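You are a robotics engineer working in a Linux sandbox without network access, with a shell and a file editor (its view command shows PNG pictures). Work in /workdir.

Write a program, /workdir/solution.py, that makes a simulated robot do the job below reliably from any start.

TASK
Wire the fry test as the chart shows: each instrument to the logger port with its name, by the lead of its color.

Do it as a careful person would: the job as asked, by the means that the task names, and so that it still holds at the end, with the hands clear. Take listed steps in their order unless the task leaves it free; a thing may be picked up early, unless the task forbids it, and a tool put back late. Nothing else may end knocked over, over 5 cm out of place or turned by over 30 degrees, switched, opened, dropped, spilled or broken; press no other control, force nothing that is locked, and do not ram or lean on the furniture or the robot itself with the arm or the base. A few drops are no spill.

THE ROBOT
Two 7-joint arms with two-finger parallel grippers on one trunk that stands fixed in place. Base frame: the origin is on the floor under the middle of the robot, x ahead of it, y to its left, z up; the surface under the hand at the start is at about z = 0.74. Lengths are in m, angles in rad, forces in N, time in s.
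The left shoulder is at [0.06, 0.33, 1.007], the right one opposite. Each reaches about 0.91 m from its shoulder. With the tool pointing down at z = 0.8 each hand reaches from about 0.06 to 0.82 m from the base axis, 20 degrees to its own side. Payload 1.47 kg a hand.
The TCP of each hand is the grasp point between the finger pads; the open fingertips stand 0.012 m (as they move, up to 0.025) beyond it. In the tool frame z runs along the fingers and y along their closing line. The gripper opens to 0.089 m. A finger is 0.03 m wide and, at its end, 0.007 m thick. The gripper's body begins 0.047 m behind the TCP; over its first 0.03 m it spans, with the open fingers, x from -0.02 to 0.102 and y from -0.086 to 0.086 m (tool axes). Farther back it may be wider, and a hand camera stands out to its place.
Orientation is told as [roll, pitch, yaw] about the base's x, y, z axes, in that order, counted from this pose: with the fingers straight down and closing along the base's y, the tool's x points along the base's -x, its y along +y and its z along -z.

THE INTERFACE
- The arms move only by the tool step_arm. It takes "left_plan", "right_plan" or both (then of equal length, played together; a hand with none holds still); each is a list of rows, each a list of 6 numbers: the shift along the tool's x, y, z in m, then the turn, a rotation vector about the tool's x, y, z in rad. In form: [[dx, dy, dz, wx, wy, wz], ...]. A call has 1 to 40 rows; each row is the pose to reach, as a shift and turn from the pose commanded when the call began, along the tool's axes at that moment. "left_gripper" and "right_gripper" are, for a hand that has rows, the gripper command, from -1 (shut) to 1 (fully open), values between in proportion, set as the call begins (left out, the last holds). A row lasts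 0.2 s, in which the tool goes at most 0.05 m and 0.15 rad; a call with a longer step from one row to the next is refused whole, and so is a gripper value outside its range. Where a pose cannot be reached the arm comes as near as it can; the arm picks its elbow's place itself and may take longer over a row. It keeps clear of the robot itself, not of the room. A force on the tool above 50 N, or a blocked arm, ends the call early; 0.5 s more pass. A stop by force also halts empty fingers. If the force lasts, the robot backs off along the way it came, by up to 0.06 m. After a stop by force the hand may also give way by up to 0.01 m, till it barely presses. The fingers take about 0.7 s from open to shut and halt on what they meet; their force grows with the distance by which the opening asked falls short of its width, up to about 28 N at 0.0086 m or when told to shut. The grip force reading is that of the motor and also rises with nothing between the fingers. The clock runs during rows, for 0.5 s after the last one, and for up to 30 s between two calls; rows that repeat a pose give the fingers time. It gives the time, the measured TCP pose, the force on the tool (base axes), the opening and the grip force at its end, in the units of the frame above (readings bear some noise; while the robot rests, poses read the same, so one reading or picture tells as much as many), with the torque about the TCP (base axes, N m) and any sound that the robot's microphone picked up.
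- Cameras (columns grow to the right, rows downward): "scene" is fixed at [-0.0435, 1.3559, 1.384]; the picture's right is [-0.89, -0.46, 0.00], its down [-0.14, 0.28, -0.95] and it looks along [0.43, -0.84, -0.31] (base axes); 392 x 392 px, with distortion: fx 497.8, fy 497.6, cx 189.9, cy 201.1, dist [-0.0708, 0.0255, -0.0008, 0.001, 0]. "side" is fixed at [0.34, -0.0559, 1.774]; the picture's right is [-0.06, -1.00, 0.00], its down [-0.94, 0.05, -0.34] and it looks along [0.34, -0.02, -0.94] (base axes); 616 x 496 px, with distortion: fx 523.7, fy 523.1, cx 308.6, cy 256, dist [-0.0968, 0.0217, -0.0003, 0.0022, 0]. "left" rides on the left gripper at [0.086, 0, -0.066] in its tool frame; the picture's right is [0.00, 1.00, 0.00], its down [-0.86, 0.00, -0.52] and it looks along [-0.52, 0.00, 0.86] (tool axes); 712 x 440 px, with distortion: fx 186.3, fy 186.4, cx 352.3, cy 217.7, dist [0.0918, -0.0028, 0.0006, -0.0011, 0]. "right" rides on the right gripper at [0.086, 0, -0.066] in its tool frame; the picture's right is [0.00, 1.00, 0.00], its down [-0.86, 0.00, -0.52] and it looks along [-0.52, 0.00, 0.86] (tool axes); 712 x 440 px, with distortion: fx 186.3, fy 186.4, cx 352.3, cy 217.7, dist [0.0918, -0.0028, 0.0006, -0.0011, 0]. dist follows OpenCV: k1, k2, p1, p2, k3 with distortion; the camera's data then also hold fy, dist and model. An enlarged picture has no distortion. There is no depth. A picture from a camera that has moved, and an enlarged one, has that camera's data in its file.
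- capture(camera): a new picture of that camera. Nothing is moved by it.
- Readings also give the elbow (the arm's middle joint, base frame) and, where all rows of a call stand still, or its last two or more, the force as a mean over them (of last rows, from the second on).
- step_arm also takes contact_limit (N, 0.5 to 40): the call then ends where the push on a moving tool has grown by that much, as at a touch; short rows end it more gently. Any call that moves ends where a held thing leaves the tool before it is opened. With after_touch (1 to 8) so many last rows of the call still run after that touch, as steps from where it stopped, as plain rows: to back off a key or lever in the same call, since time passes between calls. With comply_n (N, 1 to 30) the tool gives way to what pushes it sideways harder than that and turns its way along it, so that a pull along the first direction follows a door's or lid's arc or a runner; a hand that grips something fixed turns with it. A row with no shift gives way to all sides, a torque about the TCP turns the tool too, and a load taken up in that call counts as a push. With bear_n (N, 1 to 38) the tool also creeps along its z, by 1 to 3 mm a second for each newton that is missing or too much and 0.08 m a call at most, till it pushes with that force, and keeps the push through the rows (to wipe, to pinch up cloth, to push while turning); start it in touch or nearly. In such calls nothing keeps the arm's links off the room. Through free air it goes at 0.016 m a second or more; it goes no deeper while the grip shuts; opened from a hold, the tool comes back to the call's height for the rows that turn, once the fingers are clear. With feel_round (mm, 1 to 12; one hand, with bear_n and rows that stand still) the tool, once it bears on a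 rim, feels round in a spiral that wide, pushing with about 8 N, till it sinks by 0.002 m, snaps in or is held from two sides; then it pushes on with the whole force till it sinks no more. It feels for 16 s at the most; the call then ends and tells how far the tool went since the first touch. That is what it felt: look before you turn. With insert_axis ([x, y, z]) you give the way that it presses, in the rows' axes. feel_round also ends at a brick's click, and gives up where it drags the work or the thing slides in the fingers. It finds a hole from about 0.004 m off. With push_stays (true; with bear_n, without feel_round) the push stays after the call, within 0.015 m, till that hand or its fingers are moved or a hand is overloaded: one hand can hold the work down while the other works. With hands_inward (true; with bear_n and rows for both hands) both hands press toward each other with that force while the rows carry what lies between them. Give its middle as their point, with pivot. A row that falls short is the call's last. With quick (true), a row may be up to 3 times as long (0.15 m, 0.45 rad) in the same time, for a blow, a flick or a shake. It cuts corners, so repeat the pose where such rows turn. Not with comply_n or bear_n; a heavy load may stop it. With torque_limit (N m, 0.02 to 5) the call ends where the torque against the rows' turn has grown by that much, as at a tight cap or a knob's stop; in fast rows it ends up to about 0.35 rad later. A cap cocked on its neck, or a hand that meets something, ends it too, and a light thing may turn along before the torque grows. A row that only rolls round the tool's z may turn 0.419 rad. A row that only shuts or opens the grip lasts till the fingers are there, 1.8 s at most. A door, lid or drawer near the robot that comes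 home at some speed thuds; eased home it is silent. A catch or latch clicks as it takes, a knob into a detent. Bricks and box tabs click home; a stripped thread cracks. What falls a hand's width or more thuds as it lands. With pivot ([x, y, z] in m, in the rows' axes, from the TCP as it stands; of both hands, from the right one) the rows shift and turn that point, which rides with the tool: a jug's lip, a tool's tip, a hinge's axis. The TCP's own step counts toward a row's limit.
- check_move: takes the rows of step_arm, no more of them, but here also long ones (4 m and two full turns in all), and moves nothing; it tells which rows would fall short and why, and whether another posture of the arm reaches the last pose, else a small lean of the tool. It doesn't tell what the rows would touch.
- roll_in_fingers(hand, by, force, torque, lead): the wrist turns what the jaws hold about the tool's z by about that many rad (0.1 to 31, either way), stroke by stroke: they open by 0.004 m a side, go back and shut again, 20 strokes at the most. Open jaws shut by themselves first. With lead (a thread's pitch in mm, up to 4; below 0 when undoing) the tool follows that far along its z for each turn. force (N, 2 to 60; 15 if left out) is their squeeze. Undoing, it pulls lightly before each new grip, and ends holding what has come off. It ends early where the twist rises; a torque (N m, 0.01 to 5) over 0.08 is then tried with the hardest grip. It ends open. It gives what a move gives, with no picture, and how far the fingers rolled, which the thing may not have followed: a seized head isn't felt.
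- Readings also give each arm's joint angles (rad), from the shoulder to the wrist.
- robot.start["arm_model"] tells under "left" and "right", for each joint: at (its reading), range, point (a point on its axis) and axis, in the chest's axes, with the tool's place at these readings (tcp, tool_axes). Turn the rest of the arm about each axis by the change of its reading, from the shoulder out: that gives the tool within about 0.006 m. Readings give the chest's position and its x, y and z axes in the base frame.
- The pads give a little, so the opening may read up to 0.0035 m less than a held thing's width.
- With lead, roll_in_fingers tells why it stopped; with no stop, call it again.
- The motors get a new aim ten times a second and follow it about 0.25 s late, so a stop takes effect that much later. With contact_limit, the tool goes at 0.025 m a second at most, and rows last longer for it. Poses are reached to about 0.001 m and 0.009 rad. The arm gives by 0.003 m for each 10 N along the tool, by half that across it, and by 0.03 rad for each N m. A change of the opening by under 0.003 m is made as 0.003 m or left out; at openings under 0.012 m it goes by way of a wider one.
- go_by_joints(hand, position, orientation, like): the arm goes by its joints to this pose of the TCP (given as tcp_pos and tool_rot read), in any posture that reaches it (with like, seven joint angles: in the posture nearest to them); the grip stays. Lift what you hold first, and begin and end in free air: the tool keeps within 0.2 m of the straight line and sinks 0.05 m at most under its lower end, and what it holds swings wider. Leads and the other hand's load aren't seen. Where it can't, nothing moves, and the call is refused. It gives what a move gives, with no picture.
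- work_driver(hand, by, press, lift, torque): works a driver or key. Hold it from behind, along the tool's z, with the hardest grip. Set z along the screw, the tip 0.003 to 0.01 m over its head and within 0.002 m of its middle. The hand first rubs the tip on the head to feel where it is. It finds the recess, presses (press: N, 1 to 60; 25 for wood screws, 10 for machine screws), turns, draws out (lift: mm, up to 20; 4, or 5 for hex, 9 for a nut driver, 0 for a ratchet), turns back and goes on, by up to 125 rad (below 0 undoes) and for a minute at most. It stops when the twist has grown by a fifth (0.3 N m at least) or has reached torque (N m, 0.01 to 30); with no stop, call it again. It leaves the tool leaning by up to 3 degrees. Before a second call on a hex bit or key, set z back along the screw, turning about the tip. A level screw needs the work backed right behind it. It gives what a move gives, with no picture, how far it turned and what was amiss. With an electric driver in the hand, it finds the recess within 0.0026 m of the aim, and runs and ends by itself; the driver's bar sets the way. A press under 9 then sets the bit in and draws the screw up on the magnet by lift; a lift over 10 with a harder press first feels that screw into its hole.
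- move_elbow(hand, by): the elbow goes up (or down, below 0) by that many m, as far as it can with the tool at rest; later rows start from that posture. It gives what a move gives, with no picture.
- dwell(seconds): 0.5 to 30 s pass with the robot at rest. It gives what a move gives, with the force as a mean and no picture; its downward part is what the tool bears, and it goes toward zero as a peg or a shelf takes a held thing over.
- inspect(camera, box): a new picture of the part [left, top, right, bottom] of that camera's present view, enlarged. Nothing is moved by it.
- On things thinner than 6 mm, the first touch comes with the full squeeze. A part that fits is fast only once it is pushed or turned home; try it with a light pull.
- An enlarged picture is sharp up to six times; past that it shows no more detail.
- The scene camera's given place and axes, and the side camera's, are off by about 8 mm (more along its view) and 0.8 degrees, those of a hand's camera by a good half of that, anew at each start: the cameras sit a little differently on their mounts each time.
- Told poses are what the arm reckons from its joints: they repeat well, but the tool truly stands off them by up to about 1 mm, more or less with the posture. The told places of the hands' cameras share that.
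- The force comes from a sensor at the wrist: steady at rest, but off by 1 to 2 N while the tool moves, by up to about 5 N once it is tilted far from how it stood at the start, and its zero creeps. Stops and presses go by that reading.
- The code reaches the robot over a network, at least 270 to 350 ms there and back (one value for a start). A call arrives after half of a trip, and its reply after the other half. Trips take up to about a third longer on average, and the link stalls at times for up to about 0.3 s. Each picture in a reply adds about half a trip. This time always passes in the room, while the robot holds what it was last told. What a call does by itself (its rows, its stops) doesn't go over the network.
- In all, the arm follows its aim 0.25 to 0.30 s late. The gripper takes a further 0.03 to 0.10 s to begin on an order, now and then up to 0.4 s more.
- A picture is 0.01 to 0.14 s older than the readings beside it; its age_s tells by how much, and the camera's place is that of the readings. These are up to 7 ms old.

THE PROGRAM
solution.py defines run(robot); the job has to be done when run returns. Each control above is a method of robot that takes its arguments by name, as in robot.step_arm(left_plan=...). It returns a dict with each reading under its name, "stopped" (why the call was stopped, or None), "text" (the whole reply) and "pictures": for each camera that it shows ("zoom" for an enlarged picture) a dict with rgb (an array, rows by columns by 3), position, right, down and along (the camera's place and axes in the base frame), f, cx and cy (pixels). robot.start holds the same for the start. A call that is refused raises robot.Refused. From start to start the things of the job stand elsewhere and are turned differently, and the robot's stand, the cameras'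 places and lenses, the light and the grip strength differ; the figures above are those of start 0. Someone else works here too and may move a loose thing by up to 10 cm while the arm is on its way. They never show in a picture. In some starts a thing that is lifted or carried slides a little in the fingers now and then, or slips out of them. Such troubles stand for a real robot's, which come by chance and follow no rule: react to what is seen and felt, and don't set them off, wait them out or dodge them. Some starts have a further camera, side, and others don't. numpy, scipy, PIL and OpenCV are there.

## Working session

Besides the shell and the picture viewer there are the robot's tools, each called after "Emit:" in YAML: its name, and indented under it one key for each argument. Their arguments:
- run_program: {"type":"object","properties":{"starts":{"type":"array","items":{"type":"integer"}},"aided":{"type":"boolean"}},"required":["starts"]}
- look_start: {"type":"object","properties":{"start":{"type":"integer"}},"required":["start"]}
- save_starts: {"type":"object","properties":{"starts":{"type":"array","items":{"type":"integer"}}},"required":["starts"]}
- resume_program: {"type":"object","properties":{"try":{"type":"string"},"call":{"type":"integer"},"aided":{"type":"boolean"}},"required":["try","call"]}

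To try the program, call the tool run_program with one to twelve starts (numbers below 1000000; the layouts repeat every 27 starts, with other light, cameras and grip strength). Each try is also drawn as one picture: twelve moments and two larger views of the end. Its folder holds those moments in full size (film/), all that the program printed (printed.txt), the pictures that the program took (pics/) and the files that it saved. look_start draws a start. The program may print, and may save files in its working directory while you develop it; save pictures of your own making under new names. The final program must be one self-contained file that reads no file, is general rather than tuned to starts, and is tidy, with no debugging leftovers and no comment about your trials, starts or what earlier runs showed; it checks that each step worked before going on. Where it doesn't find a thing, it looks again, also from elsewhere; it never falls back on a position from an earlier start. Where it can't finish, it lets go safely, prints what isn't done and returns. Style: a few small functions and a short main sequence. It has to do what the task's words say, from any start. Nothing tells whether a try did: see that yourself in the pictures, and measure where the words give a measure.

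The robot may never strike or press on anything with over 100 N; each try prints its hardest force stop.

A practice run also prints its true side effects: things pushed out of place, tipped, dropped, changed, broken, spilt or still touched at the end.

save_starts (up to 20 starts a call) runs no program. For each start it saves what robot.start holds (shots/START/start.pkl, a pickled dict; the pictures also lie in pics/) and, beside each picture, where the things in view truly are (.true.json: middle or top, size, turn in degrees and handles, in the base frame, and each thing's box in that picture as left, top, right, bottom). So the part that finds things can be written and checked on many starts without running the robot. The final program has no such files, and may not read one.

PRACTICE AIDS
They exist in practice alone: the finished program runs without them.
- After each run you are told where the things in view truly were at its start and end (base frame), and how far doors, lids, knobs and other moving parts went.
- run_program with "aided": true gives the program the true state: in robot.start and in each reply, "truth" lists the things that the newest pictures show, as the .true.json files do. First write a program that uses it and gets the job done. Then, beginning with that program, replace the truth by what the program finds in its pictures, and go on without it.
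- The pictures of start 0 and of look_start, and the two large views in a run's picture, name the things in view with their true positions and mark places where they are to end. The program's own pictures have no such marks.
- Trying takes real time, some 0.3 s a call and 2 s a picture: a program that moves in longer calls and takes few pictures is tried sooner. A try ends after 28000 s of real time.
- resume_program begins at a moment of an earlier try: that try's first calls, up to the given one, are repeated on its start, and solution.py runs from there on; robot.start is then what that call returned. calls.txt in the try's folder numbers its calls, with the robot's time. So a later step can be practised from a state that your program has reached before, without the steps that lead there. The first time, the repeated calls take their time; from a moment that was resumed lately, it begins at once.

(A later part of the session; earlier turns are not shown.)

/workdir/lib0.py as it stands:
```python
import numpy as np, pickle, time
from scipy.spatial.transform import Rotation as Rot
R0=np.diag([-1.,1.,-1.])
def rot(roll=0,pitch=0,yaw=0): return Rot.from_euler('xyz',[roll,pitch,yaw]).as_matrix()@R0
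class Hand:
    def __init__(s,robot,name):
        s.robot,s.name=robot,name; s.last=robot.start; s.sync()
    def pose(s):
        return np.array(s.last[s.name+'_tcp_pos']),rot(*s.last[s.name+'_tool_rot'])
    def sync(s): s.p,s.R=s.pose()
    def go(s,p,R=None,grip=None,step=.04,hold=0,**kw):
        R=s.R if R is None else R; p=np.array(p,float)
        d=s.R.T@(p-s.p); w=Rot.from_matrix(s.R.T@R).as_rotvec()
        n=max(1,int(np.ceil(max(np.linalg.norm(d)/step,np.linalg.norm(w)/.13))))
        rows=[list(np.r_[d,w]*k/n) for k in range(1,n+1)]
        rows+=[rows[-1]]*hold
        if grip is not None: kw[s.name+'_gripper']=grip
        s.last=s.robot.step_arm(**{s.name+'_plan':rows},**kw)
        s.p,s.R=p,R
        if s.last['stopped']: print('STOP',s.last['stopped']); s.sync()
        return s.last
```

View /workdir/v/a.png

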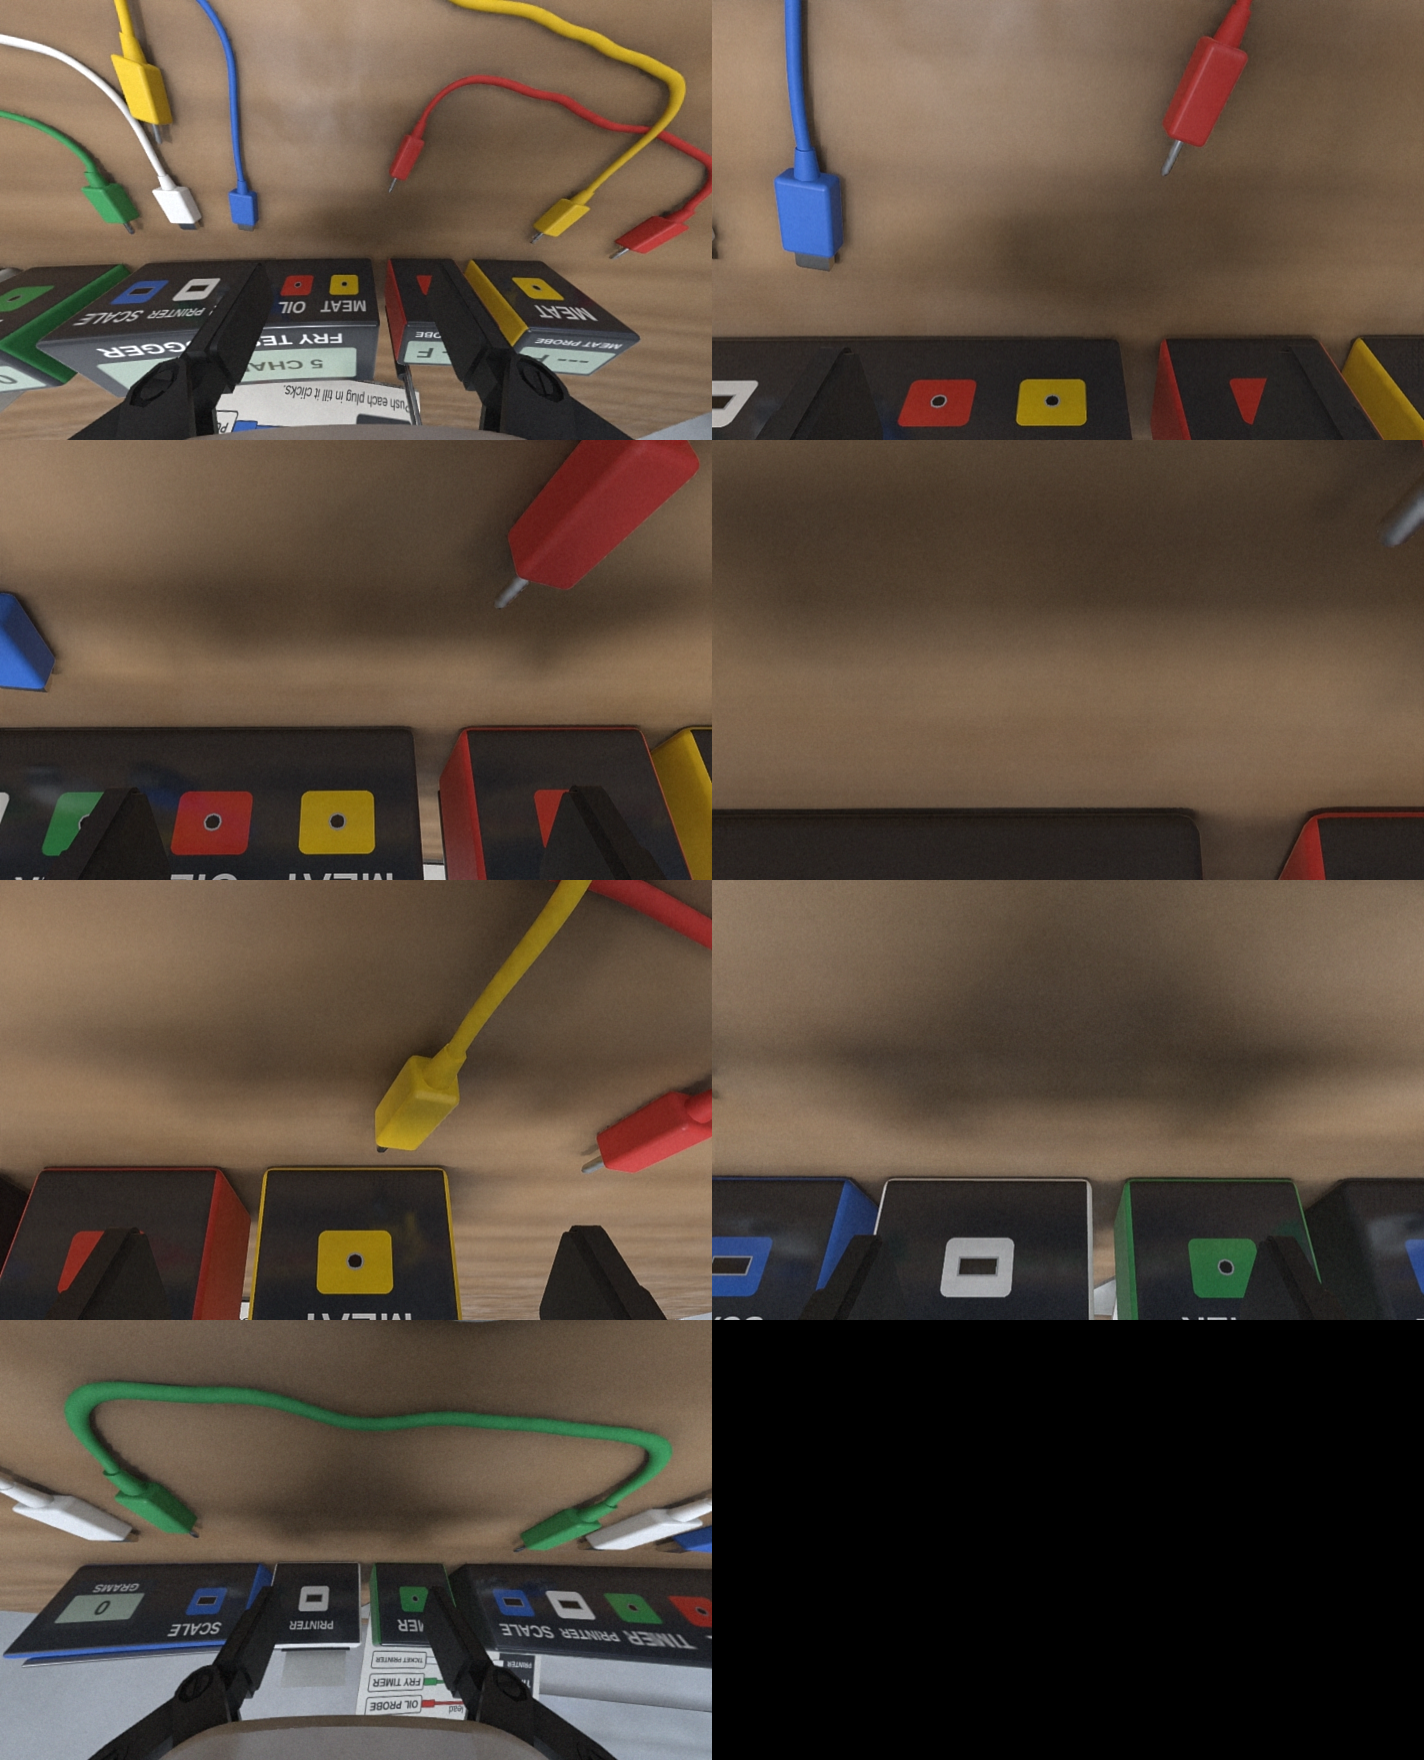

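```bash
cd /workdir; grep -E "joint angles|allow" runs/003_start0/printed.txt; python3 -c "
import pickle,numpy as np
for s in range(0,27,2):
    d=pickle.load(open(f'shots/{s}/start.pkl','rb'))
    p=d['pictures']
    print(s,d['left_joint angles'],d['right_joint angles'])
    for c in ('left','right'):
        q=p[c]; print('   ',c,q['rgb'].shape,q['f'],q['fy'],q['cx'],q['cy'],q['dist'],q['model'],np.round(q['position']-d[c+'_tcp_pos'],4),q['along'])
"
cat lib0.py > solution.py; cat >> solution.py <<'EOF'
def zoom_at(robot,H,P,z=6):
    c=H.cam
    Rc=H.R@c[0]; pc=H.p+H.R@c[1]
    v=Rc.T@(np.array(P)-pc); x,y=v[0]/v[2],v[1]/v[2]; r2=x*x+y*y; k=1+.09*r2
    u,w=352+186.3*x*k,218+186.3*y*k
    a,b=356/z,220/z
    u=min(max(u,a),712-a); w=min(max(w,b),440-b)
    return robot.inspect(camera=H.name,box=[u-a,w-b,u+a,w+b])
def run(robot):
    L,Rr=Hand(robot,'left'),Hand(robot,'right')
    for H in (L,Rr):
        q=robot.start['pictures'][H.name]
        H.cam=(H.R.T@np.array([q['right'],q['down'],q['along']]).T,H.R.T@(q['position']-H.p))
    out=[]
    def shot(H,tag,P=None,z=6):
        r=robot.capture(camera=H.name) if P is None else zoom_at(robot,H,P,z)
        out.append((tag,H.name,list(r['pictures'].values())[0],{k:v for k,v in H.last.items() if k not in('pictures',)}))
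    S=[.745,.01,.77]
    L.go([.62,.03,.86],rot(0,0,0),grip=1); shot(L,'log'); shot(L,'log',S,2.5)
    L.go([.64,.03,.84],rot(0,-.4,0)); shot(L,'log',S,2.5)
    L.go([.64,-.03,.84],rot(0,-.1,.6)); shot(L,'log',S,2.5)
    L.go([.64,.08,.84],rot(-.4,-.1,0)); shot(L,'log',S,2.5)
    L.go([.64,.03,.84],rot(.4,-.1,0)); shot(L,'log',S,2.5)
    L.go([.66,.03,.86],rot(0,.3,0)); shot(L,'log',S,2.5)
    # plugs
    for tag,P in (('blue',[.652,-.031,.745]),('red',[.612,.101,.746])):
        P=np.array(P)
        L.go(P+[0,0,.05],rot(0,0,0)); shot(L,tag,P,5)
        L.go(P+[.08,0,.09],rot(0,.2,0)); shot(L,tag,P,5)
        L.go(P+[0,0,.09],rot(0,0,0))
        L.go(P+[0,0,.05],rot(0,0,1.57)); shot(L,tag,P,5)
        L.go(P+[0,0,.12],rot(0,0,1.57))
        L.go(P+[-.01,0,.11],rot(0,0,2.8)); shot(L,tag,P,6)
        L.go(P+[0,0,.12],rot(0,0,1.57))
        L.go(P+[0,0,.09],rot(0,0,0))
    L.go([.58,.2,.84],rot(0,0,0)); shot(L,'fing',L.p,3)
    for g in (0,-.5,-.7,-1):
        r=L.go(L.p,grip=g,hold=3); print(g,r['left_finger_gap'],r['left_grip_force']); shot(L,'fing',L.p,3)
    r=robot.inspect(camera='scene',box=[100,130,300,330])
    out.append(('scene','scene',r['pictures']['zoom'],{}))
    print(robot.check_move(left_plan=[[0,0,0,0,0,.5],[0,0,0,0,0,1.],[0,0,0,0,0,1.5]]))
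    pickle.dump(out,open('out.pkl','wb'))
EOF
```

```text
left_joint angles: [0.702, 0.834, -0.422, 1.279, 0.349, 1.1, -2.897]
right_joint angles: [-1.737, -0.429, 1.459, 1.906, 0.443, 1.311, 2.73]
left joints allow a turn about the tool's z of: [0.175, -6.283]
left_joint angles: [0.925, 0.702, -0.499, 1.859, 0.185, 0.227, -2.714]
right_joint angles: [-1.738, -0.429, 1.461, 1.906, 0.443, 1.311, 2.73]
left joints allow a turn about the tool's z of: [1.222, -6.283]
left_joint angles: [0.346, 0.508, -0.182, 2.108, -0.218, 0.04, -2.719]
right_joint angles: [-1.738, -0.429, 1.461, 1.906, 0.443, 1.311, 2.73]
left joints allow a turn about the tool's z of: [1.047, -6.283]
left_joint angles: [0.349, 0.51, -0.183, 2.107, -0.216, 0.04, -2.717]
right_joint angles: [-2.147, -0.735, 2.316, 2.004, 1.292, 0.319, 2.386]
right joints allow a turn about the tool's z of: [0.698, -6.283]
0 [1.063, -0.382, -0.386, 2.08, -0.141, 1.419, -2.417] [-1.738, -0.429, 1.461, 1.906, 0.443, 1.311, 2.73]
    left (440, 712, 3) 186.3 186.4 352.3 217.7 [ 0.0918 -0.0028  0.0006 -0.0011  0.    ] radial [-0.0865 -0.0001  0.067 ] [ 0.5167  0.0009 -0.8562]
    right (440, 712, 3) 186.3 186.4 352.3 217.7 [ 0.0918 -0.0028  0.0006 -0.0011  0.    ] radial [-0.0872  0.0009  0.0665] [ 0.5187  0.0022 -0.855 ]
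2 [0.892, -0.307, -0.227, 2.025, -0.07, 1.417, -2.456] [1.422, -0.485, -0.881, 2.199, -0.382, 1.286, -2.428]
    left (440, 712, 3) 186.3 186.4 352.3 217.7 [ 0.0918 -0.0028  0.0006 -0.0011  0.    ] radial [-0.0867 -0.0004  0.0669] [ 0.5173  0.0015 -0.8558]
    right (440, 712, 3) 186.3 186.4 352.3 217.7 [ 0.0918 -0.0028  0.0006 -0.0011  0.    ] radial [-0.0875  0.0001  0.0664] [ 0.5168  0.0012 -0.8561]
4 [0.675, -0.333, -0.269, 2.15, -0.091, 1.312, -2.698] [1.489, -0.401, -0.876, 1.986, -0.309, 1.428, -2.442]
    left (440, 712, 3) 186.3 186.4 352.3 217.7 [ 0.0918 -0.0028  0.0006 -0.0011  0.    ] radial [-0.0868 -0.0002  0.067 ] [ 5.177e-01 -7.000e-04 -8.555e-01]
    right (440, 712, 3) 186.3 186.4 352.3 217.7 [ 0.0918 -0.0028  0.0006 -0.0011  0.    ] radial [-0.0878  0.0001  0.0664] [ 0.5183 -0.0017 -0.8552]
6 [1.456, -0.651, -0.848, 2.143, -0.476, 1.477, -2.37] [1.443, -0.337, -0.848, 1.967, -0.253, 1.407, -2.475]
    left (440, 712, 3) 186.3 186.4 352.3 217.7 [ 0.0918 -0.0028  0.0006 -0.0011  0.    ] radial [-0.0862  0.0002  0.0665] [ 5.215e-01 -3.000e-04 -8.533e-01]
    right (440, 712, 3) 186.3 186.4 352.3 217.7 [ 0.0918 -0.0028  0.0006 -0.0011  0.    ] radial [-0.0854 -0.0002  0.0666] [ 5.203e-01 -5.000e-04 -8.540e-01]
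8 [0.915, -0.374, -0.735, 2.131, -0.255, 1.302, -2.855] [0.796, -0.154, -0.286, 1.976, -0.044, 1.312, -2.616]
    left (440, 712, 3) 186.3 186.4 352.3 217.7 [ 0.0918 -0.0028  0.0006 -0.0011  0.    ] radial [-0.0862 -0.0004  0.0669] [ 5.155e-01  3.000e-04 -8.569e-01]
    right (440, 712, 3) 186.3 186.4 352.3 217.7 [ 0.0918 -0.0028  0.0006 -0.0011  0.    ] radial [-0.0854 -0.0008  0.0667] [ 5.152e-01  2.000e-04 -8.571e-01]
10 [0.874, -0.183, -0.368, 1.988, -0.068, 1.325, -2.613] [1.466, -0.445, -0.857, 2.016, -0.335, 1.436, -2.435]
    left (440, 712, 3) 186.3 186.4 352.3 217.7 [ 0.0918 -0.0028  0.0006 -0.0011  0.    ] radial [-0.0866  0.      0.0668] [ 5.176e-01 -2.000e-04 -8.556e-01]
    right (440, 712, 3) 186.3 186.4 352.3 217.7 [ 0.0918 -0.0028  0.0006 -0.0011  0.    ] radial [-0.0875  0.0003  0.0668] [ 5.177e-01 -3.000e-04 -8.556e-01]
12 [1.068, -0.541, -0.41, 2.115, -0.208, 1.531, -2.421] [1.358, -0.623, -0.78, 2.131, -0.426, 1.491, -2.424]
    left (440, 712, 3) 186.3 186.4 352.3 217.7 [ 0.0918 -0.0028  0.0006 -0.0011  0.    ] radial [-0.0863 -0.0006  0.0669] [ 0.5177  0.0014 -0.8556]
    right (440, 712, 3) 186.3 186.4 352.3 217.7 [ 0.0918 -0.0028  0.0006 -0.0011  0.    ] radial [-0.087  -0.0009  0.0669] [ 5.17e-01 -5.00e-04 -8.56e-01]
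14 [1.07, -0.471, -0.401, 2.08, -0.18, 1.499, -2.421] [1.014, -0.424, -0.353, 2.037, -0.143, 1.504, -2.442]
    left (440, 712, 3) 186.3 186.4 352.3 217.7 [ 0.0918 -0.0028  0.0006 -0.0011  0.    ] radial [-0.0867 -0.0001  0.0666] [ 0.5164  0.001  -0.8564]
    right (440, 712, 3) 186.3 186.4 352.3 217.7 [ 0.0918 -0.0028  0.0006 -0.0011  0.    ] radial [-0.0875  0.0003  0.0667] [ 0.5171  0.0021 -0.8559]
16 [0.691, -0.258, -0.248, 2.1, -0.065, 1.292, -2.672] [1.319, -0.71, -0.728, 2.115, -0.449, 1.595, -2.428]
    left (440, 712, 3) 186.3 186.4 352.3 217.7 [ 0.0918 -0.0028  0.0006 -0.0011  0.    ] radial [-0.0869  0.0001  0.0666] [ 5.177e-01 -4.000e-04 -8.555e-01]
    right (440, 712, 3) 186.3 186.4 352.3 217.7 [ 0.0918 -0.0028  0.0006 -0.0011  0.    ] radial [-0.0869  0.0009  0.0666] [ 5.174e-01 -2.000e-04 -8.558e-01]
18 [0.693, -0.25, -0.239, 2.005, -0.059, 1.381, -2.67] [1.372, -0.586, -0.77, 2.047, -0.396, 1.543, -2.436]
    left (440, 712, 3) 186.3 186.4 352.3 217.7 [ 0.0918 -0.0028  0.0006 -0.0011  0.    ] radial [-0.0869  0.      0.0668] [ 5.149e-01  1.000e-04 -8.573e-01]
    right (440, 712, 3) 186.3 186.4 352.3 217.7 [ 0.0918 -0.0028  0.0006 -0.0011  0.    ] radial [-0.087   0.0011  0.0668] [ 5.158e-01  1.000e-04 -8.567e-01]
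20 [0.663, -0.346, -0.258, 2.065, -0.087, 1.412, -2.709] [1.026, -0.419, -0.36, 2.049, -0.145, 1.489, -2.436]
    left (440, 712, 3) 186.3 186.4 352.3 217.7 [ 0.0918 -0.0028  0.0006 -0.0011  0.    ] radial [-0.0865  0.0003  0.0667] [ 5.168e-01  4.000e-04 -8.561e-01]
    right (440, 712, 3) 186.3 186.4 352.3 217.7 [ 0.0918 -0.0028  0.0006 -0.0011  0.    ] radial [-0.0861  0.001   0.0666] [ 5.171e-01  8.000e-04 -8.559e-01]
22 [0.693, -0.225, -0.03, 1.876, -0.007, 1.491, -2.477] [1.405, -0.531, -0.84, 2.15, -0.394, 1.381, -2.424]
    left (440, 712, 3) 186.3 186.4 352.3 217.7 [ 0.0918 -0.0028  0.0006 -0.0011  0.    ] radial [-0.0859 -0.0003  0.0668] [ 5.164e-01 -1.000e-04 -8.564e-01]
    right (440, 712, 3) 186.3 186.4 352.3 217.7 [ 0.0918 -0.0028  0.0006 -0.0011  0.    ] radial [-0.0857 -0.0006  0.0667] [ 5.175e-01 -6.000e-04 -8.557e-01]
24 [0.67, -0.264, -0.026, 1.95, -0.007, 1.454, -2.496] [1.293, -0.75, -0.677, 2.056, -0.447, 1.7, -2.44]
    left (440, 712, 3) 186.3 186.4 352.3 217.7 [ 0.0918 -0.0028  0.0006 -0.0011  0.    ] radial [-0.0865  0.      0.0667] [ 0.5182 -0.0009 -0.8552]
    right (440, 712, 3) 186.3 186.4 352.3 217.7 [ 0.0918 -0.0028  0.0006 -0.0011  0.    ] radial [-0.0866  0.0009  0.0663] [ 0.5188 -0.0016 -0.8549]
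26 [0.698, -0.236, -0.241, 2.049, -0.058, 1.323, -2.665] [1.318, -0.714, -0.728, 2.121, -0.452, 1.593, -2.428]
    left (440, 712, 3) 186.3 186.4 352.3 217.7 [ 0.0918 -0.0028  0.0006 -0.0011  0.    ] radial [-0.0861 -0.0002  0.0673] [ 0.5155  0.0014 -0.8569]
    right (440, 712, 3) 186.3 186.4 352.3 217.7 [ 0.0918 -0.0028  0.0006 -0.0011  0.    ] radial [-0.0859 -0.0016  0.0663] [ 5.171e-01  2.000e-04 -8.559e-01]
```

Emit:
run_program:
  starts: [0]

```text
start 0: the program ran to its end; ended at 74 s after 49 calls; force stops 0; side effects: none; picture: runs/004_start0/film.png
truly, at the start (base frame, m): yellow lead middle [0.542, 0.11, 0.744]; yellow plug middle [0.665, 0.235, 0.747], turned -106.0 degrees; yellow plug middle [0.577, -0.062, 0.747], turned -106.0 degrees; red lead middle [0.596, 0.222, 0.743]; red plug middle [0.682, 0.309, 0.746], turned -109.0 degrees; red plug middle [0.612, 0.101, 0.746], turned -109.0 degrees; green lead middle [0.588, -0.235, 0.743]; green plug middle [0.651, -0.125, 0.746], turned -95.0 degrees; green plug middle [0.631, -0.354, 0.746], turned -95.0 degrees; white lead middle [0.566, -0.24, 0.743]; white plug middle [0.65, -0.081, 0.745], turned -92.0 degrees; white plug middle [0.641, -0.403, 0.745], turned -92.0 degrees; blue lead middle [0.506, -0.214, 0.741]; blue plug middle [0.652, -0.031, 0.745], turned -102.0 degrees; blue plug middle [0.568, -0.441, 0.745], turned -102.0 degrees
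truly, at the end (base frame, m): yellow lead middle [0.544, 0.103, 0.744]; yellow plug middle [0.665, 0.235, 0.747], turned -103.0 degrees; yellow plug middle [0.577, -0.063, 0.747], turned -103.0 degrees; red lead middle [0.596, 0.222, 0.743]; red plug middle [0.682, 0.309, 0.746], turned -109.0 degrees; red plug middle [0.612, 0.101, 0.746], turned -109.0 degrees; green lead middle [0.588, -0.235, 0.743]; green plug middle [0.651, -0.125, 0.746], turned -95.0 degrees; green plug middle [0.631, -0.354, 0.746], turned -95.0 degrees; white lead middle [0.566, -0.24, 0.743]; white plug middle [0.65, -0.081, 0.745], turned -92.0 degrees; white plug middle [0.641, -0.403, 0.745], turned -92.0 degrees; blue lead middle [0.495, -0.224, 0.736]; blue plug middle [0.639, -0.055, 0.745], turned -107.0 degrees; blue plug middle [0.568, -0.441, 0.745], turned -101.0 degrees
0 0.0448 0.1
-0.5 0.0216 0.1
-0.7 0.0136 0.1
-1 0.0 22.8
{'stopped': None, 'text': 'left hand would fall short: row 3 (row 3: joint 7 at its end (1 is at the shoulder); short by 0.0 m and 0.349 rad; another posture of the arm reaches the last pose)', 'left hand would fall short': 'row 3 (row 3: joint 7 at its end (1 is at the shoulder); short by 0.0 m and 0.349 rad; another posture of the arm reaches the last pose)', 'pictures': {}}
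```

```bash
cd /workdir; python3 -c "
import pickle,cv2,numpy as np
o=pickle.load(open('runs/004_start0/out.pkl','rb'))
ims=[]
for i,(tag,h,p,r) in enumerate(o):
    print(i,tag,p['rgb'].shape,p['f'],r.get('left_tcp_pos'),r.get('left_tool_rot'),r.get('left_joint angles'))
    im=cv2.resize(p['rgb'][:,:,::-1],(712,440)); cv2.putText(im,str(i),(5,25),0,1,(0,255,255),2); ims.append(im)
cv2.imwrite('v/a.png',np.vstack([np.hstack(ims[i:i+2]) for i in range(7,15,2)]))
cv2.imwrite('v/b.png',np.vstack([np.hstack(ims[i:i+2]) for i in (1,15,17,19)]))
"
```

```text
0 log (440, 712, 3) 186.3 [0.6207, 0.0294, 0.8608] [0.0, 0.0, 0.0] [0.805, 0.712, -0.438, 1.398, 0.318, 1.1, -2.826]
1 log (443, 712, 3) 489.1 [0.6207, 0.0294, 0.8608] [0.0, 0.0, 0.0] [0.805, 0.712, -0.438, 1.398, 0.318, 1.1, -2.826]
2 log (443, 712, 3) 482.8 [0.6396, 0.0297, 0.8407] [0.0, -0.4, 0.0] [0.998, 0.63, -0.541, 1.789, 0.195, 0.463, -2.704]
3 log (443, 712, 3) 489.8 [0.6403, -0.03, 0.84] [0.002, -0.105, 0.604] [0.908, 0.923, -0.546, 1.157, 0.368, 1.124, -2.131]
4 log (443, 712, 3) 488.9 [0.6402, 0.0784, 0.8403] [-0.398, -0.101, 0.0] [0.009, 0.583, 0.37, 1.752, 0.251, 0.639, -3.049]
5 log (443, 712, 3) 493.7 [0.6399, 0.0309, 0.8402] [0.401, -0.098, 0.0] [0.621, 0.913, -0.024, 1.065, -0.372, 1.34, -2.4]
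6 log (443, 712, 3) 489.1 [0.6523, 0.0309, 0.8532] [0.135, 0.164, 0.014] [0.468, 1.281, 0.103, 0.312, -0.136, 1.758, -2.642]
7 blue (443, 712, 3) 944.3 [0.6528, -0.0207, 0.78] [0.138, -0.131, -0.019] [0.588, 0.96, 0.0, 1.155, -0.222, 1.002, -2.447]
8 blue (443, 712, 3) 946.4 [0.6832, -0.0226, 0.8024] [0.136, -0.045, -0.01] [0.559, 1.346, 0.012, 0.367, -0.152, 1.463, -2.569]
9 blue (443, 712, 3) 944.3 [0.617, -0.0134, 0.7561] [-0.231, -0.128, 1.557] [0.93, 0.864, -0.407, 1.524, 0.103, 0.691, -1.0]
10 blue (443, 712, 3) 1128.9 [0.5919, -0.0225, 0.7999] [-0.211, 0.182, 2.756] [1.208, 0.829, -0.7, 1.606, 0.347, 0.763, 0.108]
11 red (443, 712, 3) 944.3 [0.5793, 0.112, 0.7609] [0.114, -0.257, -0.035] [0.632, 0.538, -0.204, 2.039, -0.272, 0.401, -2.456]
12 red (443, 712, 3) 946.4 [0.6447, 0.1086, 0.8098] [0.131, -0.044, -0.014] [0.461, 0.705, -0.075, 1.503, -0.108, 0.948, -2.684]
13 red (443, 712, 3) 944.3 [0.5771, 0.1194, 0.7597] [-0.229, -0.131, 1.562] [0.897, 0.588, -0.469, 2.033, 0.075, 0.431, -1.145]
14 red (443, 712, 3) 1128.9 [0.5528, 0.1098, 0.8086] [-0.213, 0.182, 2.761] [1.281, 0.536, -0.82, 2.105, 0.281, 0.525, -0.033]
15 fing (443, 712, 3) 578.2 [0.5356, 0.2098, 0.801] [0.14, -0.248, -0.037] [0.579, 0.26, -0.297, 2.337, -0.346, 0.374, -2.552]
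16 fing (443, 712, 3) 578.2 [0.5363, 0.2103, 0.8011] [0.141, -0.246, -0.035] [0.579, 0.26, -0.297, 2.334, -0.344, 0.377, -2.55]
17 fing (443, 712, 3) 578.2 [0.5363, 0.2103, 0.8011] [0.141, -0.246, -0.035] [0.579, 0.26, -0.297, 2.334, -0.346, 0.377, -2.55]
18 fing (443, 712, 3) 578.2 [0.5363, 0.2103, 0.8011] [0.141, -0.246, -0.035] [0.579, 0.26, -0.297, 2.334, -0.346, 0.377, -2.55]
19 fing (443, 712, 3) 578.2 [0.5363, 0.2103, 0.8011] [0.141, -0.246, -0.035] [0.579, 0.26, -0.297, 2.334, -0.346, 0.377, -2.55]
20 scene (392, 392, 3) 968.3 None None None
```

View /workdir/v/a.png

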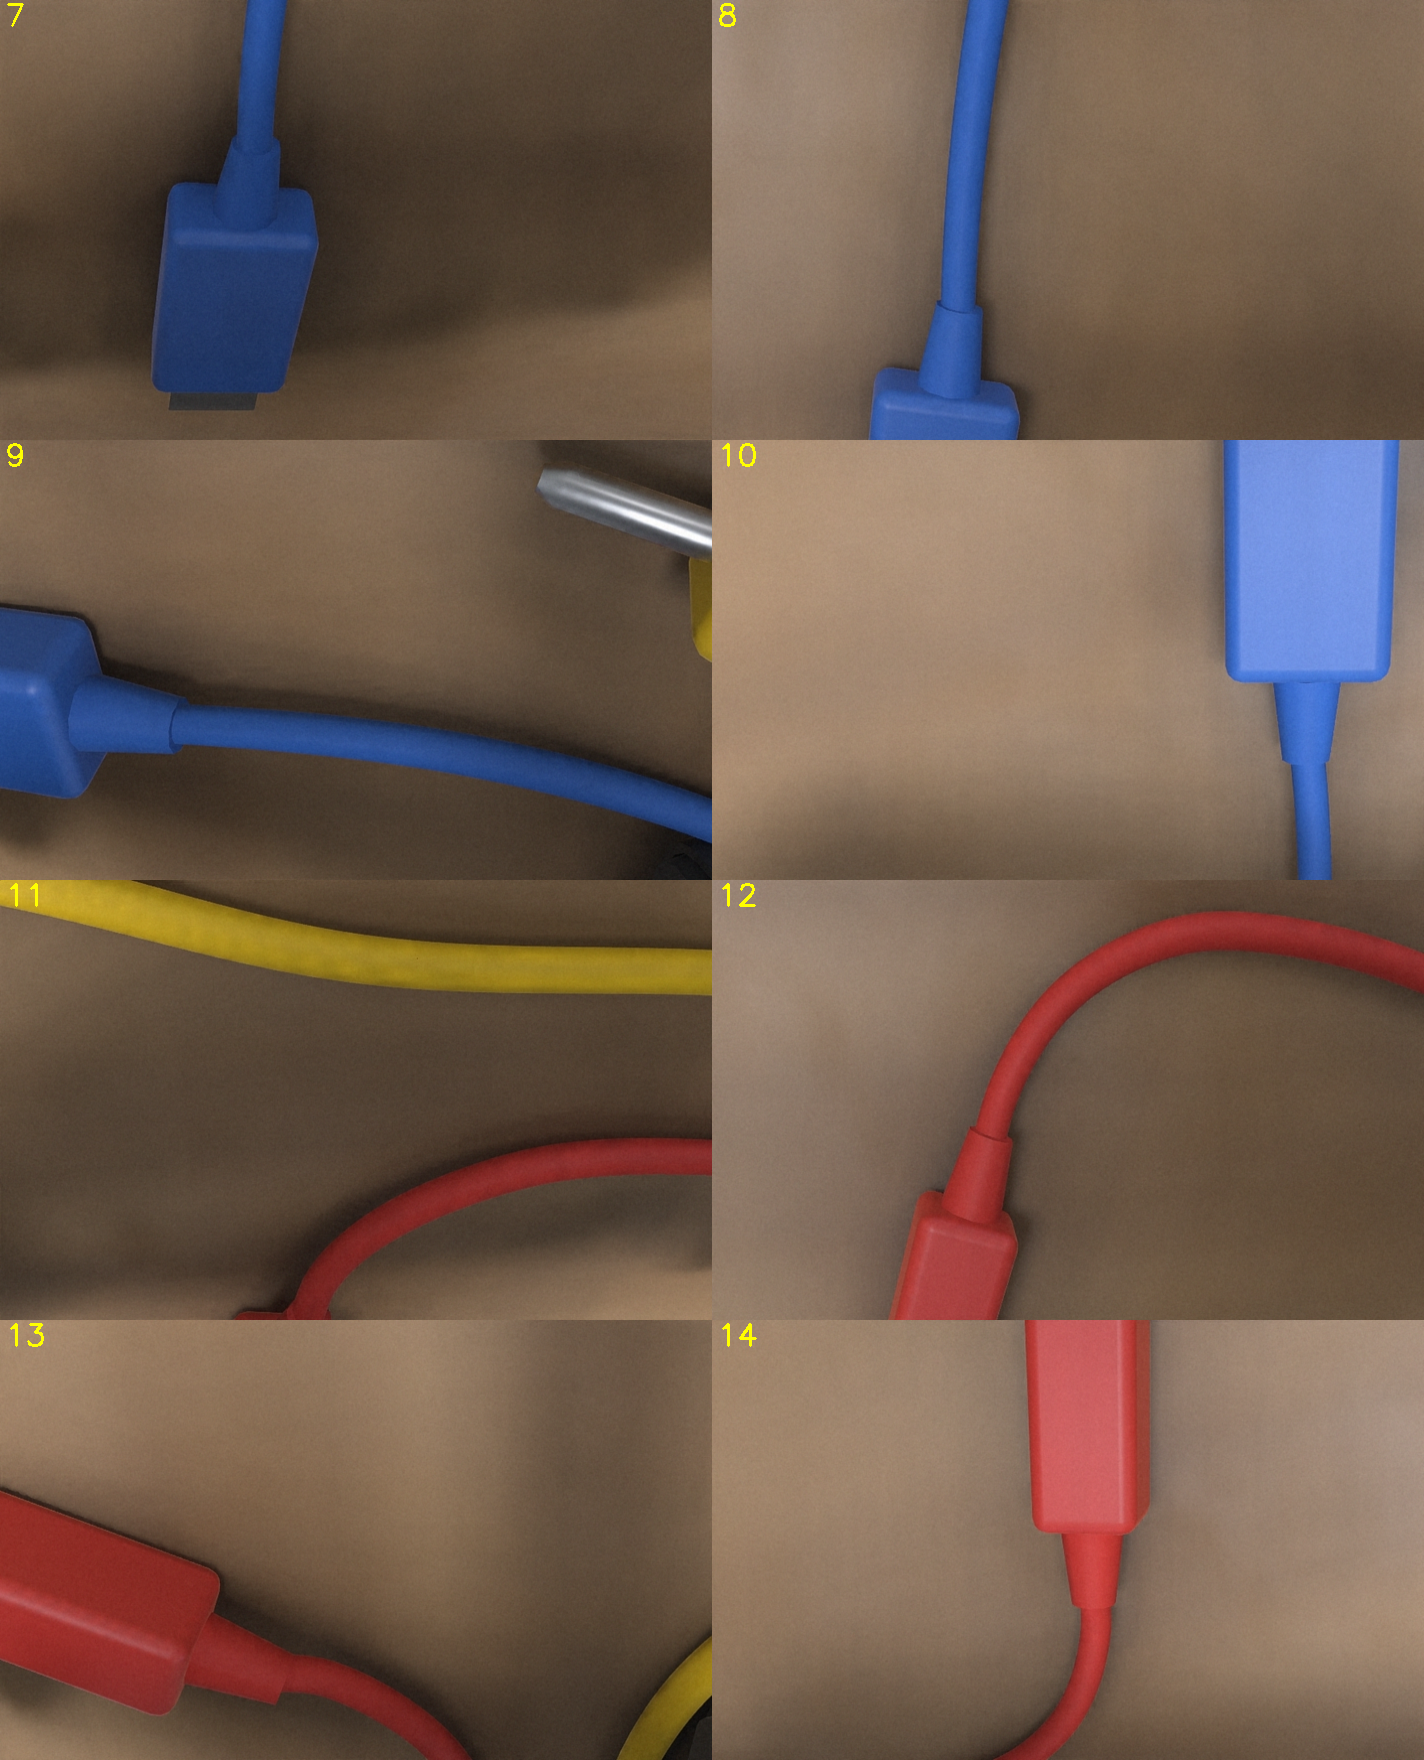

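View /workdir/v/b.png

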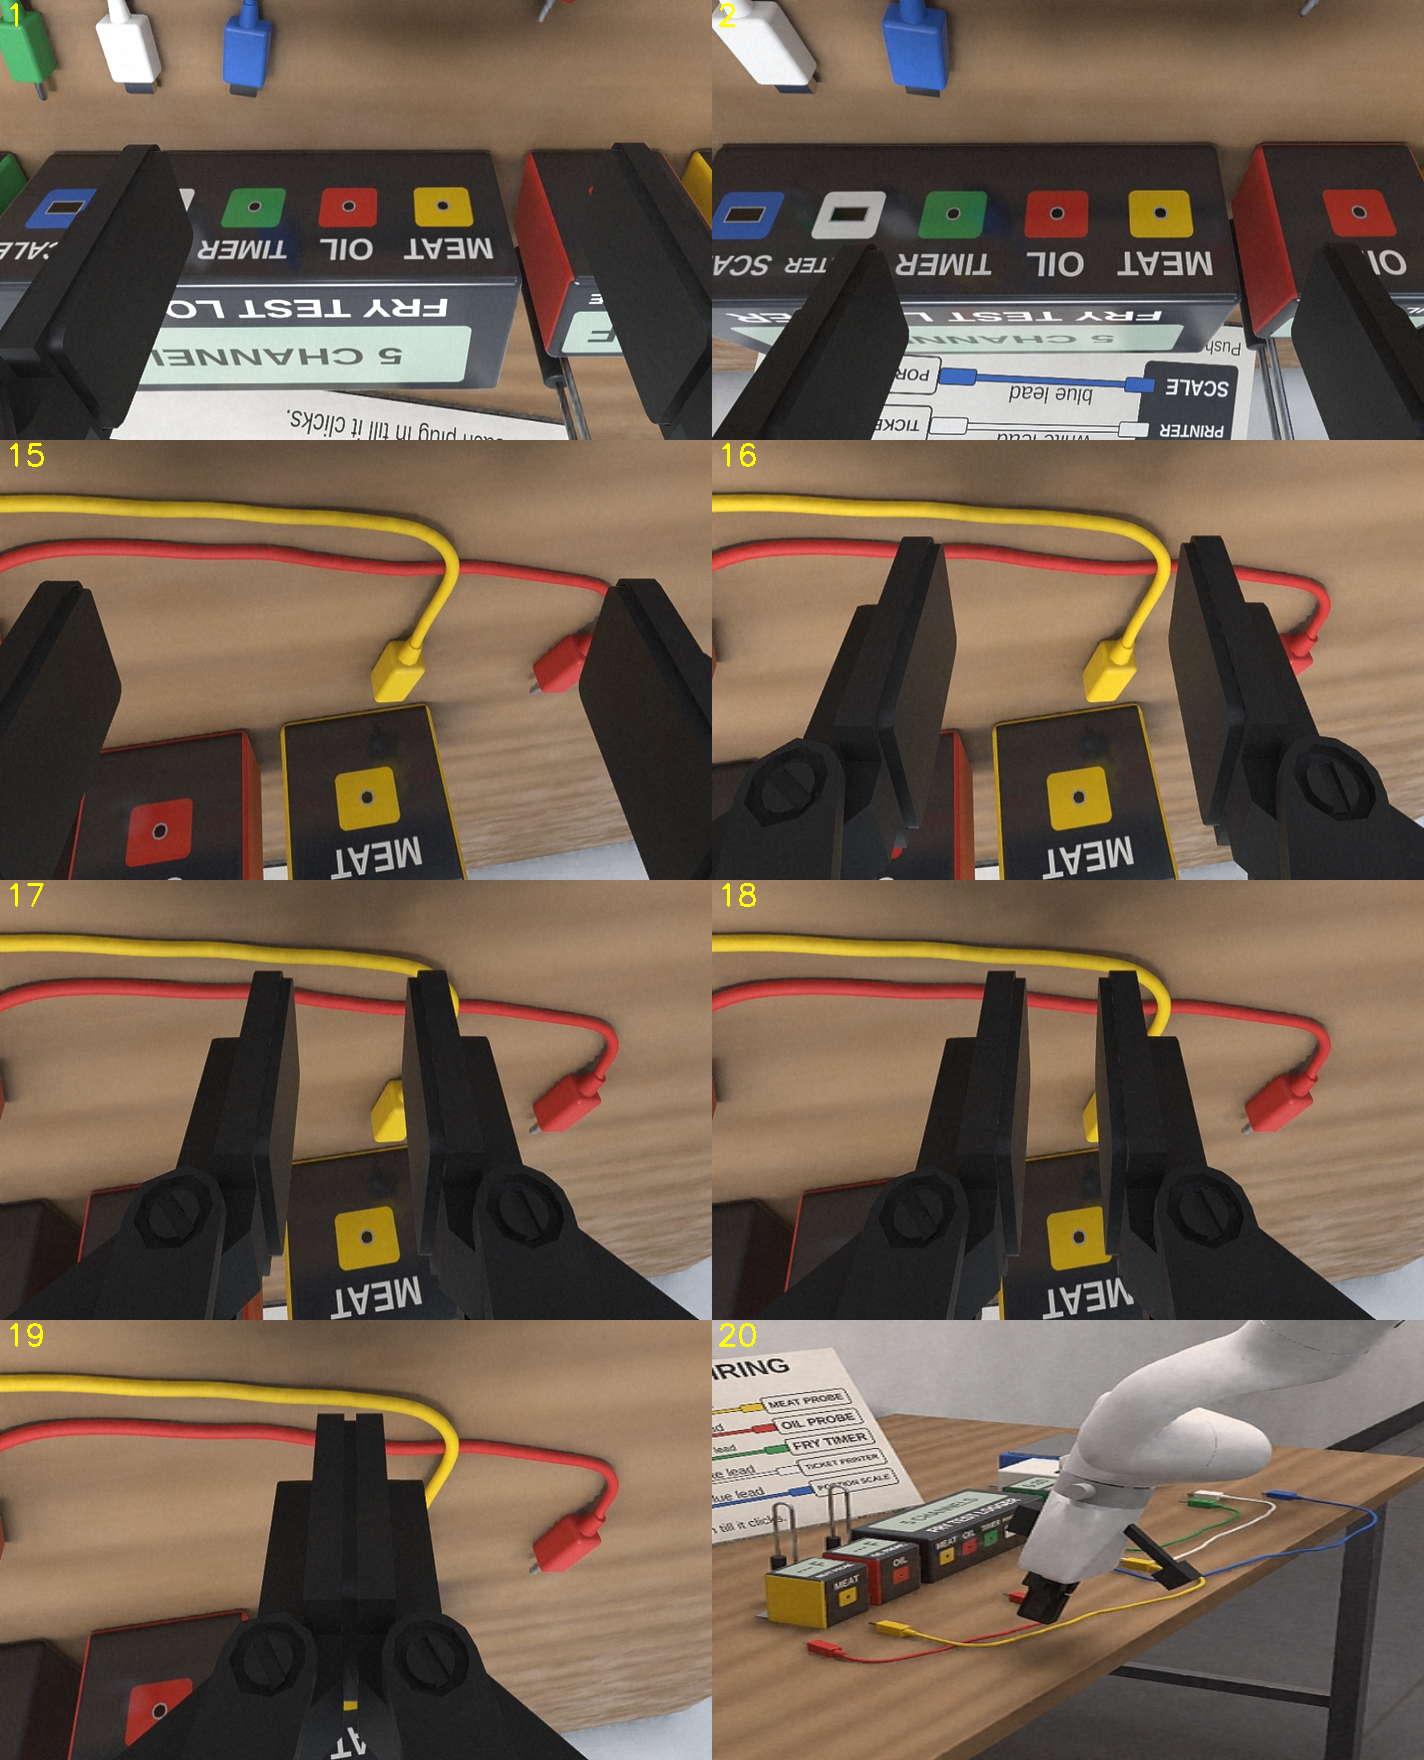

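```bash
cd /workdir; cat > kin.py <<'EOF'
import numpy as np, pickle
from scipy.spatial.transform import Rotation as Rot
from scipy.optimize import least_squares
from lib0 import rot
def fk(m,q):
    R=np.eye(3); t=np.zeros(3)
    for a,p,d in zip(m['axis'],m['point'],np.array(q)-m['at']):
        a=np.array(a); a=a/np.linalg.norm(a)
        Rj=Rot.from_rotvec(a*d).as_matrix(); t=t+R@(p-Rj@p); R=R@Rj
    return R@m['tcp']+t+[0,0,1.007], R@np.array(m['tool_axes']).T
def ik(m,p,R,q0,w=1e-3):
    lo,hi=np.array(m['range']).T
    def f(q):
        a,B=fk(m,q); return np.r_[a-p,.2*Rot.from_matrix(B@R.T).as_rotvec(),w*(q-q0)]
    r=least_squares(f,np.clip(q0,lo+.01,hi-.01),bounds=(lo,hi))
    return r.x,np.linalg.norm(r.fun[:6])
if __name__=='__main__':
    d=pickle.load(open('shots/2/start.pkl','rb'))
    np.set_printoptions(precision=2,suppress=True)
    for h,sg in (('left',1),('right',-1)):
        m=d['arm_model'][h]
        for pit in (0,.15,.3,.4):
            for y in (-.05,0,.1,.3):
                q,e=ik(m,np.array([.72,sg*y,.79]),rot(0,-pit,0),np.array(m['at']))
                print(h,pit,y,q,round(e,4))
EOF
python3 kin.py
cat > ba0.py <<'EOF'
import pickle,cv2,numpy as np
from scipy import ndimage as ni
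from scipy.optimize import least_squares
from scipy.spatial.transform import Rotation as Rot
from lib0 import rot
np.set_printoptions(precision=4,suppress=True)
o=pickle.load(open('runs/004_start0/out.pkl','rb'))
for i in range(0,20):
    p,r=o[i][2],o[i][3]
    R=rot(*r['left_tool_rot']); C=np.array([p['right'],p['down'],p['along']]).T
    if i in(0,2,5,9,16,17): print(R.T@(p['position']-r['left_tcp_pos']),(R.T@C).T.ravel())
ims=[cv2.resize(o[i][2]['rgb'][:,:,::-1],(712,440)) for i in range(3,7)]
cv2.imwrite('v/a.png',np.vstack([np.hstack(ims[:2]),np.hstack(ims[2:])]))
EOF
python3 ba0.py
```

```text
left 0 -0.05 [ 0.52  1.36 -0.    0.4   0.    1.29 -2.62] 0.0236
left 0 0 [ 0.47  1.35 -0.01  0.4   0.01  1.35 -2.68] 0.0086
left 0 0.1 [ 0.39  1.04 -0.1   0.96  0.1   1.14 -2.85] 0.0
left 0 0.3 [-0.01  0.86  0.09  1.29 -0.08  0.99 -3.05] 0.0
left 0.15 -0.05 [ 0.56  1.37 -0.09  0.41  0.01  1.23 -2.59] 0.0038
left 0.15 0 [ 0.54  1.11 -0.12  0.88  0.04  1.02 -2.67] 0.0
left 0.15 0.1 [ 0.43  0.9  -0.13  1.27  0.06  0.84 -2.82] 0.0
left 0.15 0.3 [ 0.    0.75  0.05  1.53 -0.07  0.72 -3.05] 0.0
left 0.3 -0.05 [ 0.64  1.11 -0.16  0.94 -0.03  0.85 -2.54] 0.0
left 0.3 0 [ 0.6   0.97 -0.16  1.18 -0.02  0.73 -2.6 ] 0.0
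left 0.3 0.1 [ 0.47  0.81 -0.15  1.48 -0.    0.58 -2.75] 0.0
left 0.3 0.3 [ 0.03  0.68  0.01  1.71 -0.05  0.45 -3.05] 0.0
left 0.4 -0.05 [ 0.69  1.04 -0.2   1.11 -0.08  0.67 -2.47] 0.0
left 0.4 0 [ 0.64  0.93 -0.2   1.32 -0.08  0.56 -2.53] 0.0
left 0.4 0.1 [ 0.51  0.78 -0.18  1.59 -0.07  0.41 -2.68] 0.0
left 0.4 0.3 [ 0.06  0.66 -0.01  1.81 -0.04  0.27 -3.05] 0.0
right 0 -0.05 [ 0.53  1.36 -0.02  0.4   0.02  1.29 -2.62] 0.0235
right 0 0 [ 0.47  1.35 -0.03  0.4   0.03  1.36 -2.68] 0.0085
right 0 0.1 [ 0.48  1.06 -0.29  0.96  0.27  1.16 -2.92] 0.0
right 0 0.3 [-0.01  0.86  0.09  1.29 -0.08  0.99 -3.05] 0.0
right 0.15 -0.05 [ 0.57  1.37 -0.13  0.41  0.05  1.23 -2.6 ] 0.0037
right 0.15 0 [ 0.61  1.12 -0.28  0.88  0.21  1.03 -2.73] 0.0
right 0.15 0.1 [ 0.55  0.92 -0.31  1.26  0.25  0.86 -2.91] 0.0
right 0.15 0.3 [ 0.    0.75  0.05  1.53 -0.07  0.72 -3.05] 0.0
right 0.3 -0.05 [ 0.71  1.12 -0.31  0.94  0.14  0.85 -2.61] 0.0
right 0.3 0 [ 0.69  0.99 -0.31  1.18  0.15  0.73 -2.69] 0.0
right 0.3 0.1 [ 0.59  0.83 -0.3   1.48  0.18  0.58 -2.86] 0.0
right 0.3 0.3 [ 0.03  0.68  0.01  1.71 -0.05  0.45 -3.05] 0.0
right 0.4 -0.05 [ 0.76  1.05 -0.33  1.11  0.08  0.67 -2.55] 0.0
right 0.4 0 [ 0.72  0.95 -0.32  1.32  0.08  0.56 -2.62] 0.0
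right 0.4 0.1 [ 0.59  0.8  -0.28  1.59  0.09  0.41 -2.79] 0.0
right 0.4 0.3 [ 0.06  0.66 -0.01  1.81 -0.04  0.27 -3.05] 0.0
[ 0.0871  0.0002 -0.0669] [ 0.      1.     -0.0008 -0.856  -0.0005 -0.517  -0.517   0.0007  0.856 ]
[ 0.086   0.0001 -0.0669] [-0.0003  1.     -0.0016 -0.8563 -0.0011 -0.5165 -0.5165  0.0011  0.8563]
[ 0.0868  0.0001 -0.0669] [-0.0002  1.     -0.0001 -0.856  -0.0003 -0.5172 -0.5171  0.0001  0.8559]
[ 0.0868 -0.0002 -0.0668] [ 0.0024  1.      0.003  -0.856   0.0036 -0.5169 -0.517  -0.0013  0.856 ]
[ 0.0867  0.0005 -0.0667] [-0.0007  1.0001 -0.0008 -0.8557 -0.001  -0.5175 -0.5175  0.0003  0.8557]
[ 0.0867  0.0005 -0.0667] [-0.0008  1.0001 -0.0007 -0.8557 -0.0011 -0.5175 -0.5175  0.0003  0.8557]
```

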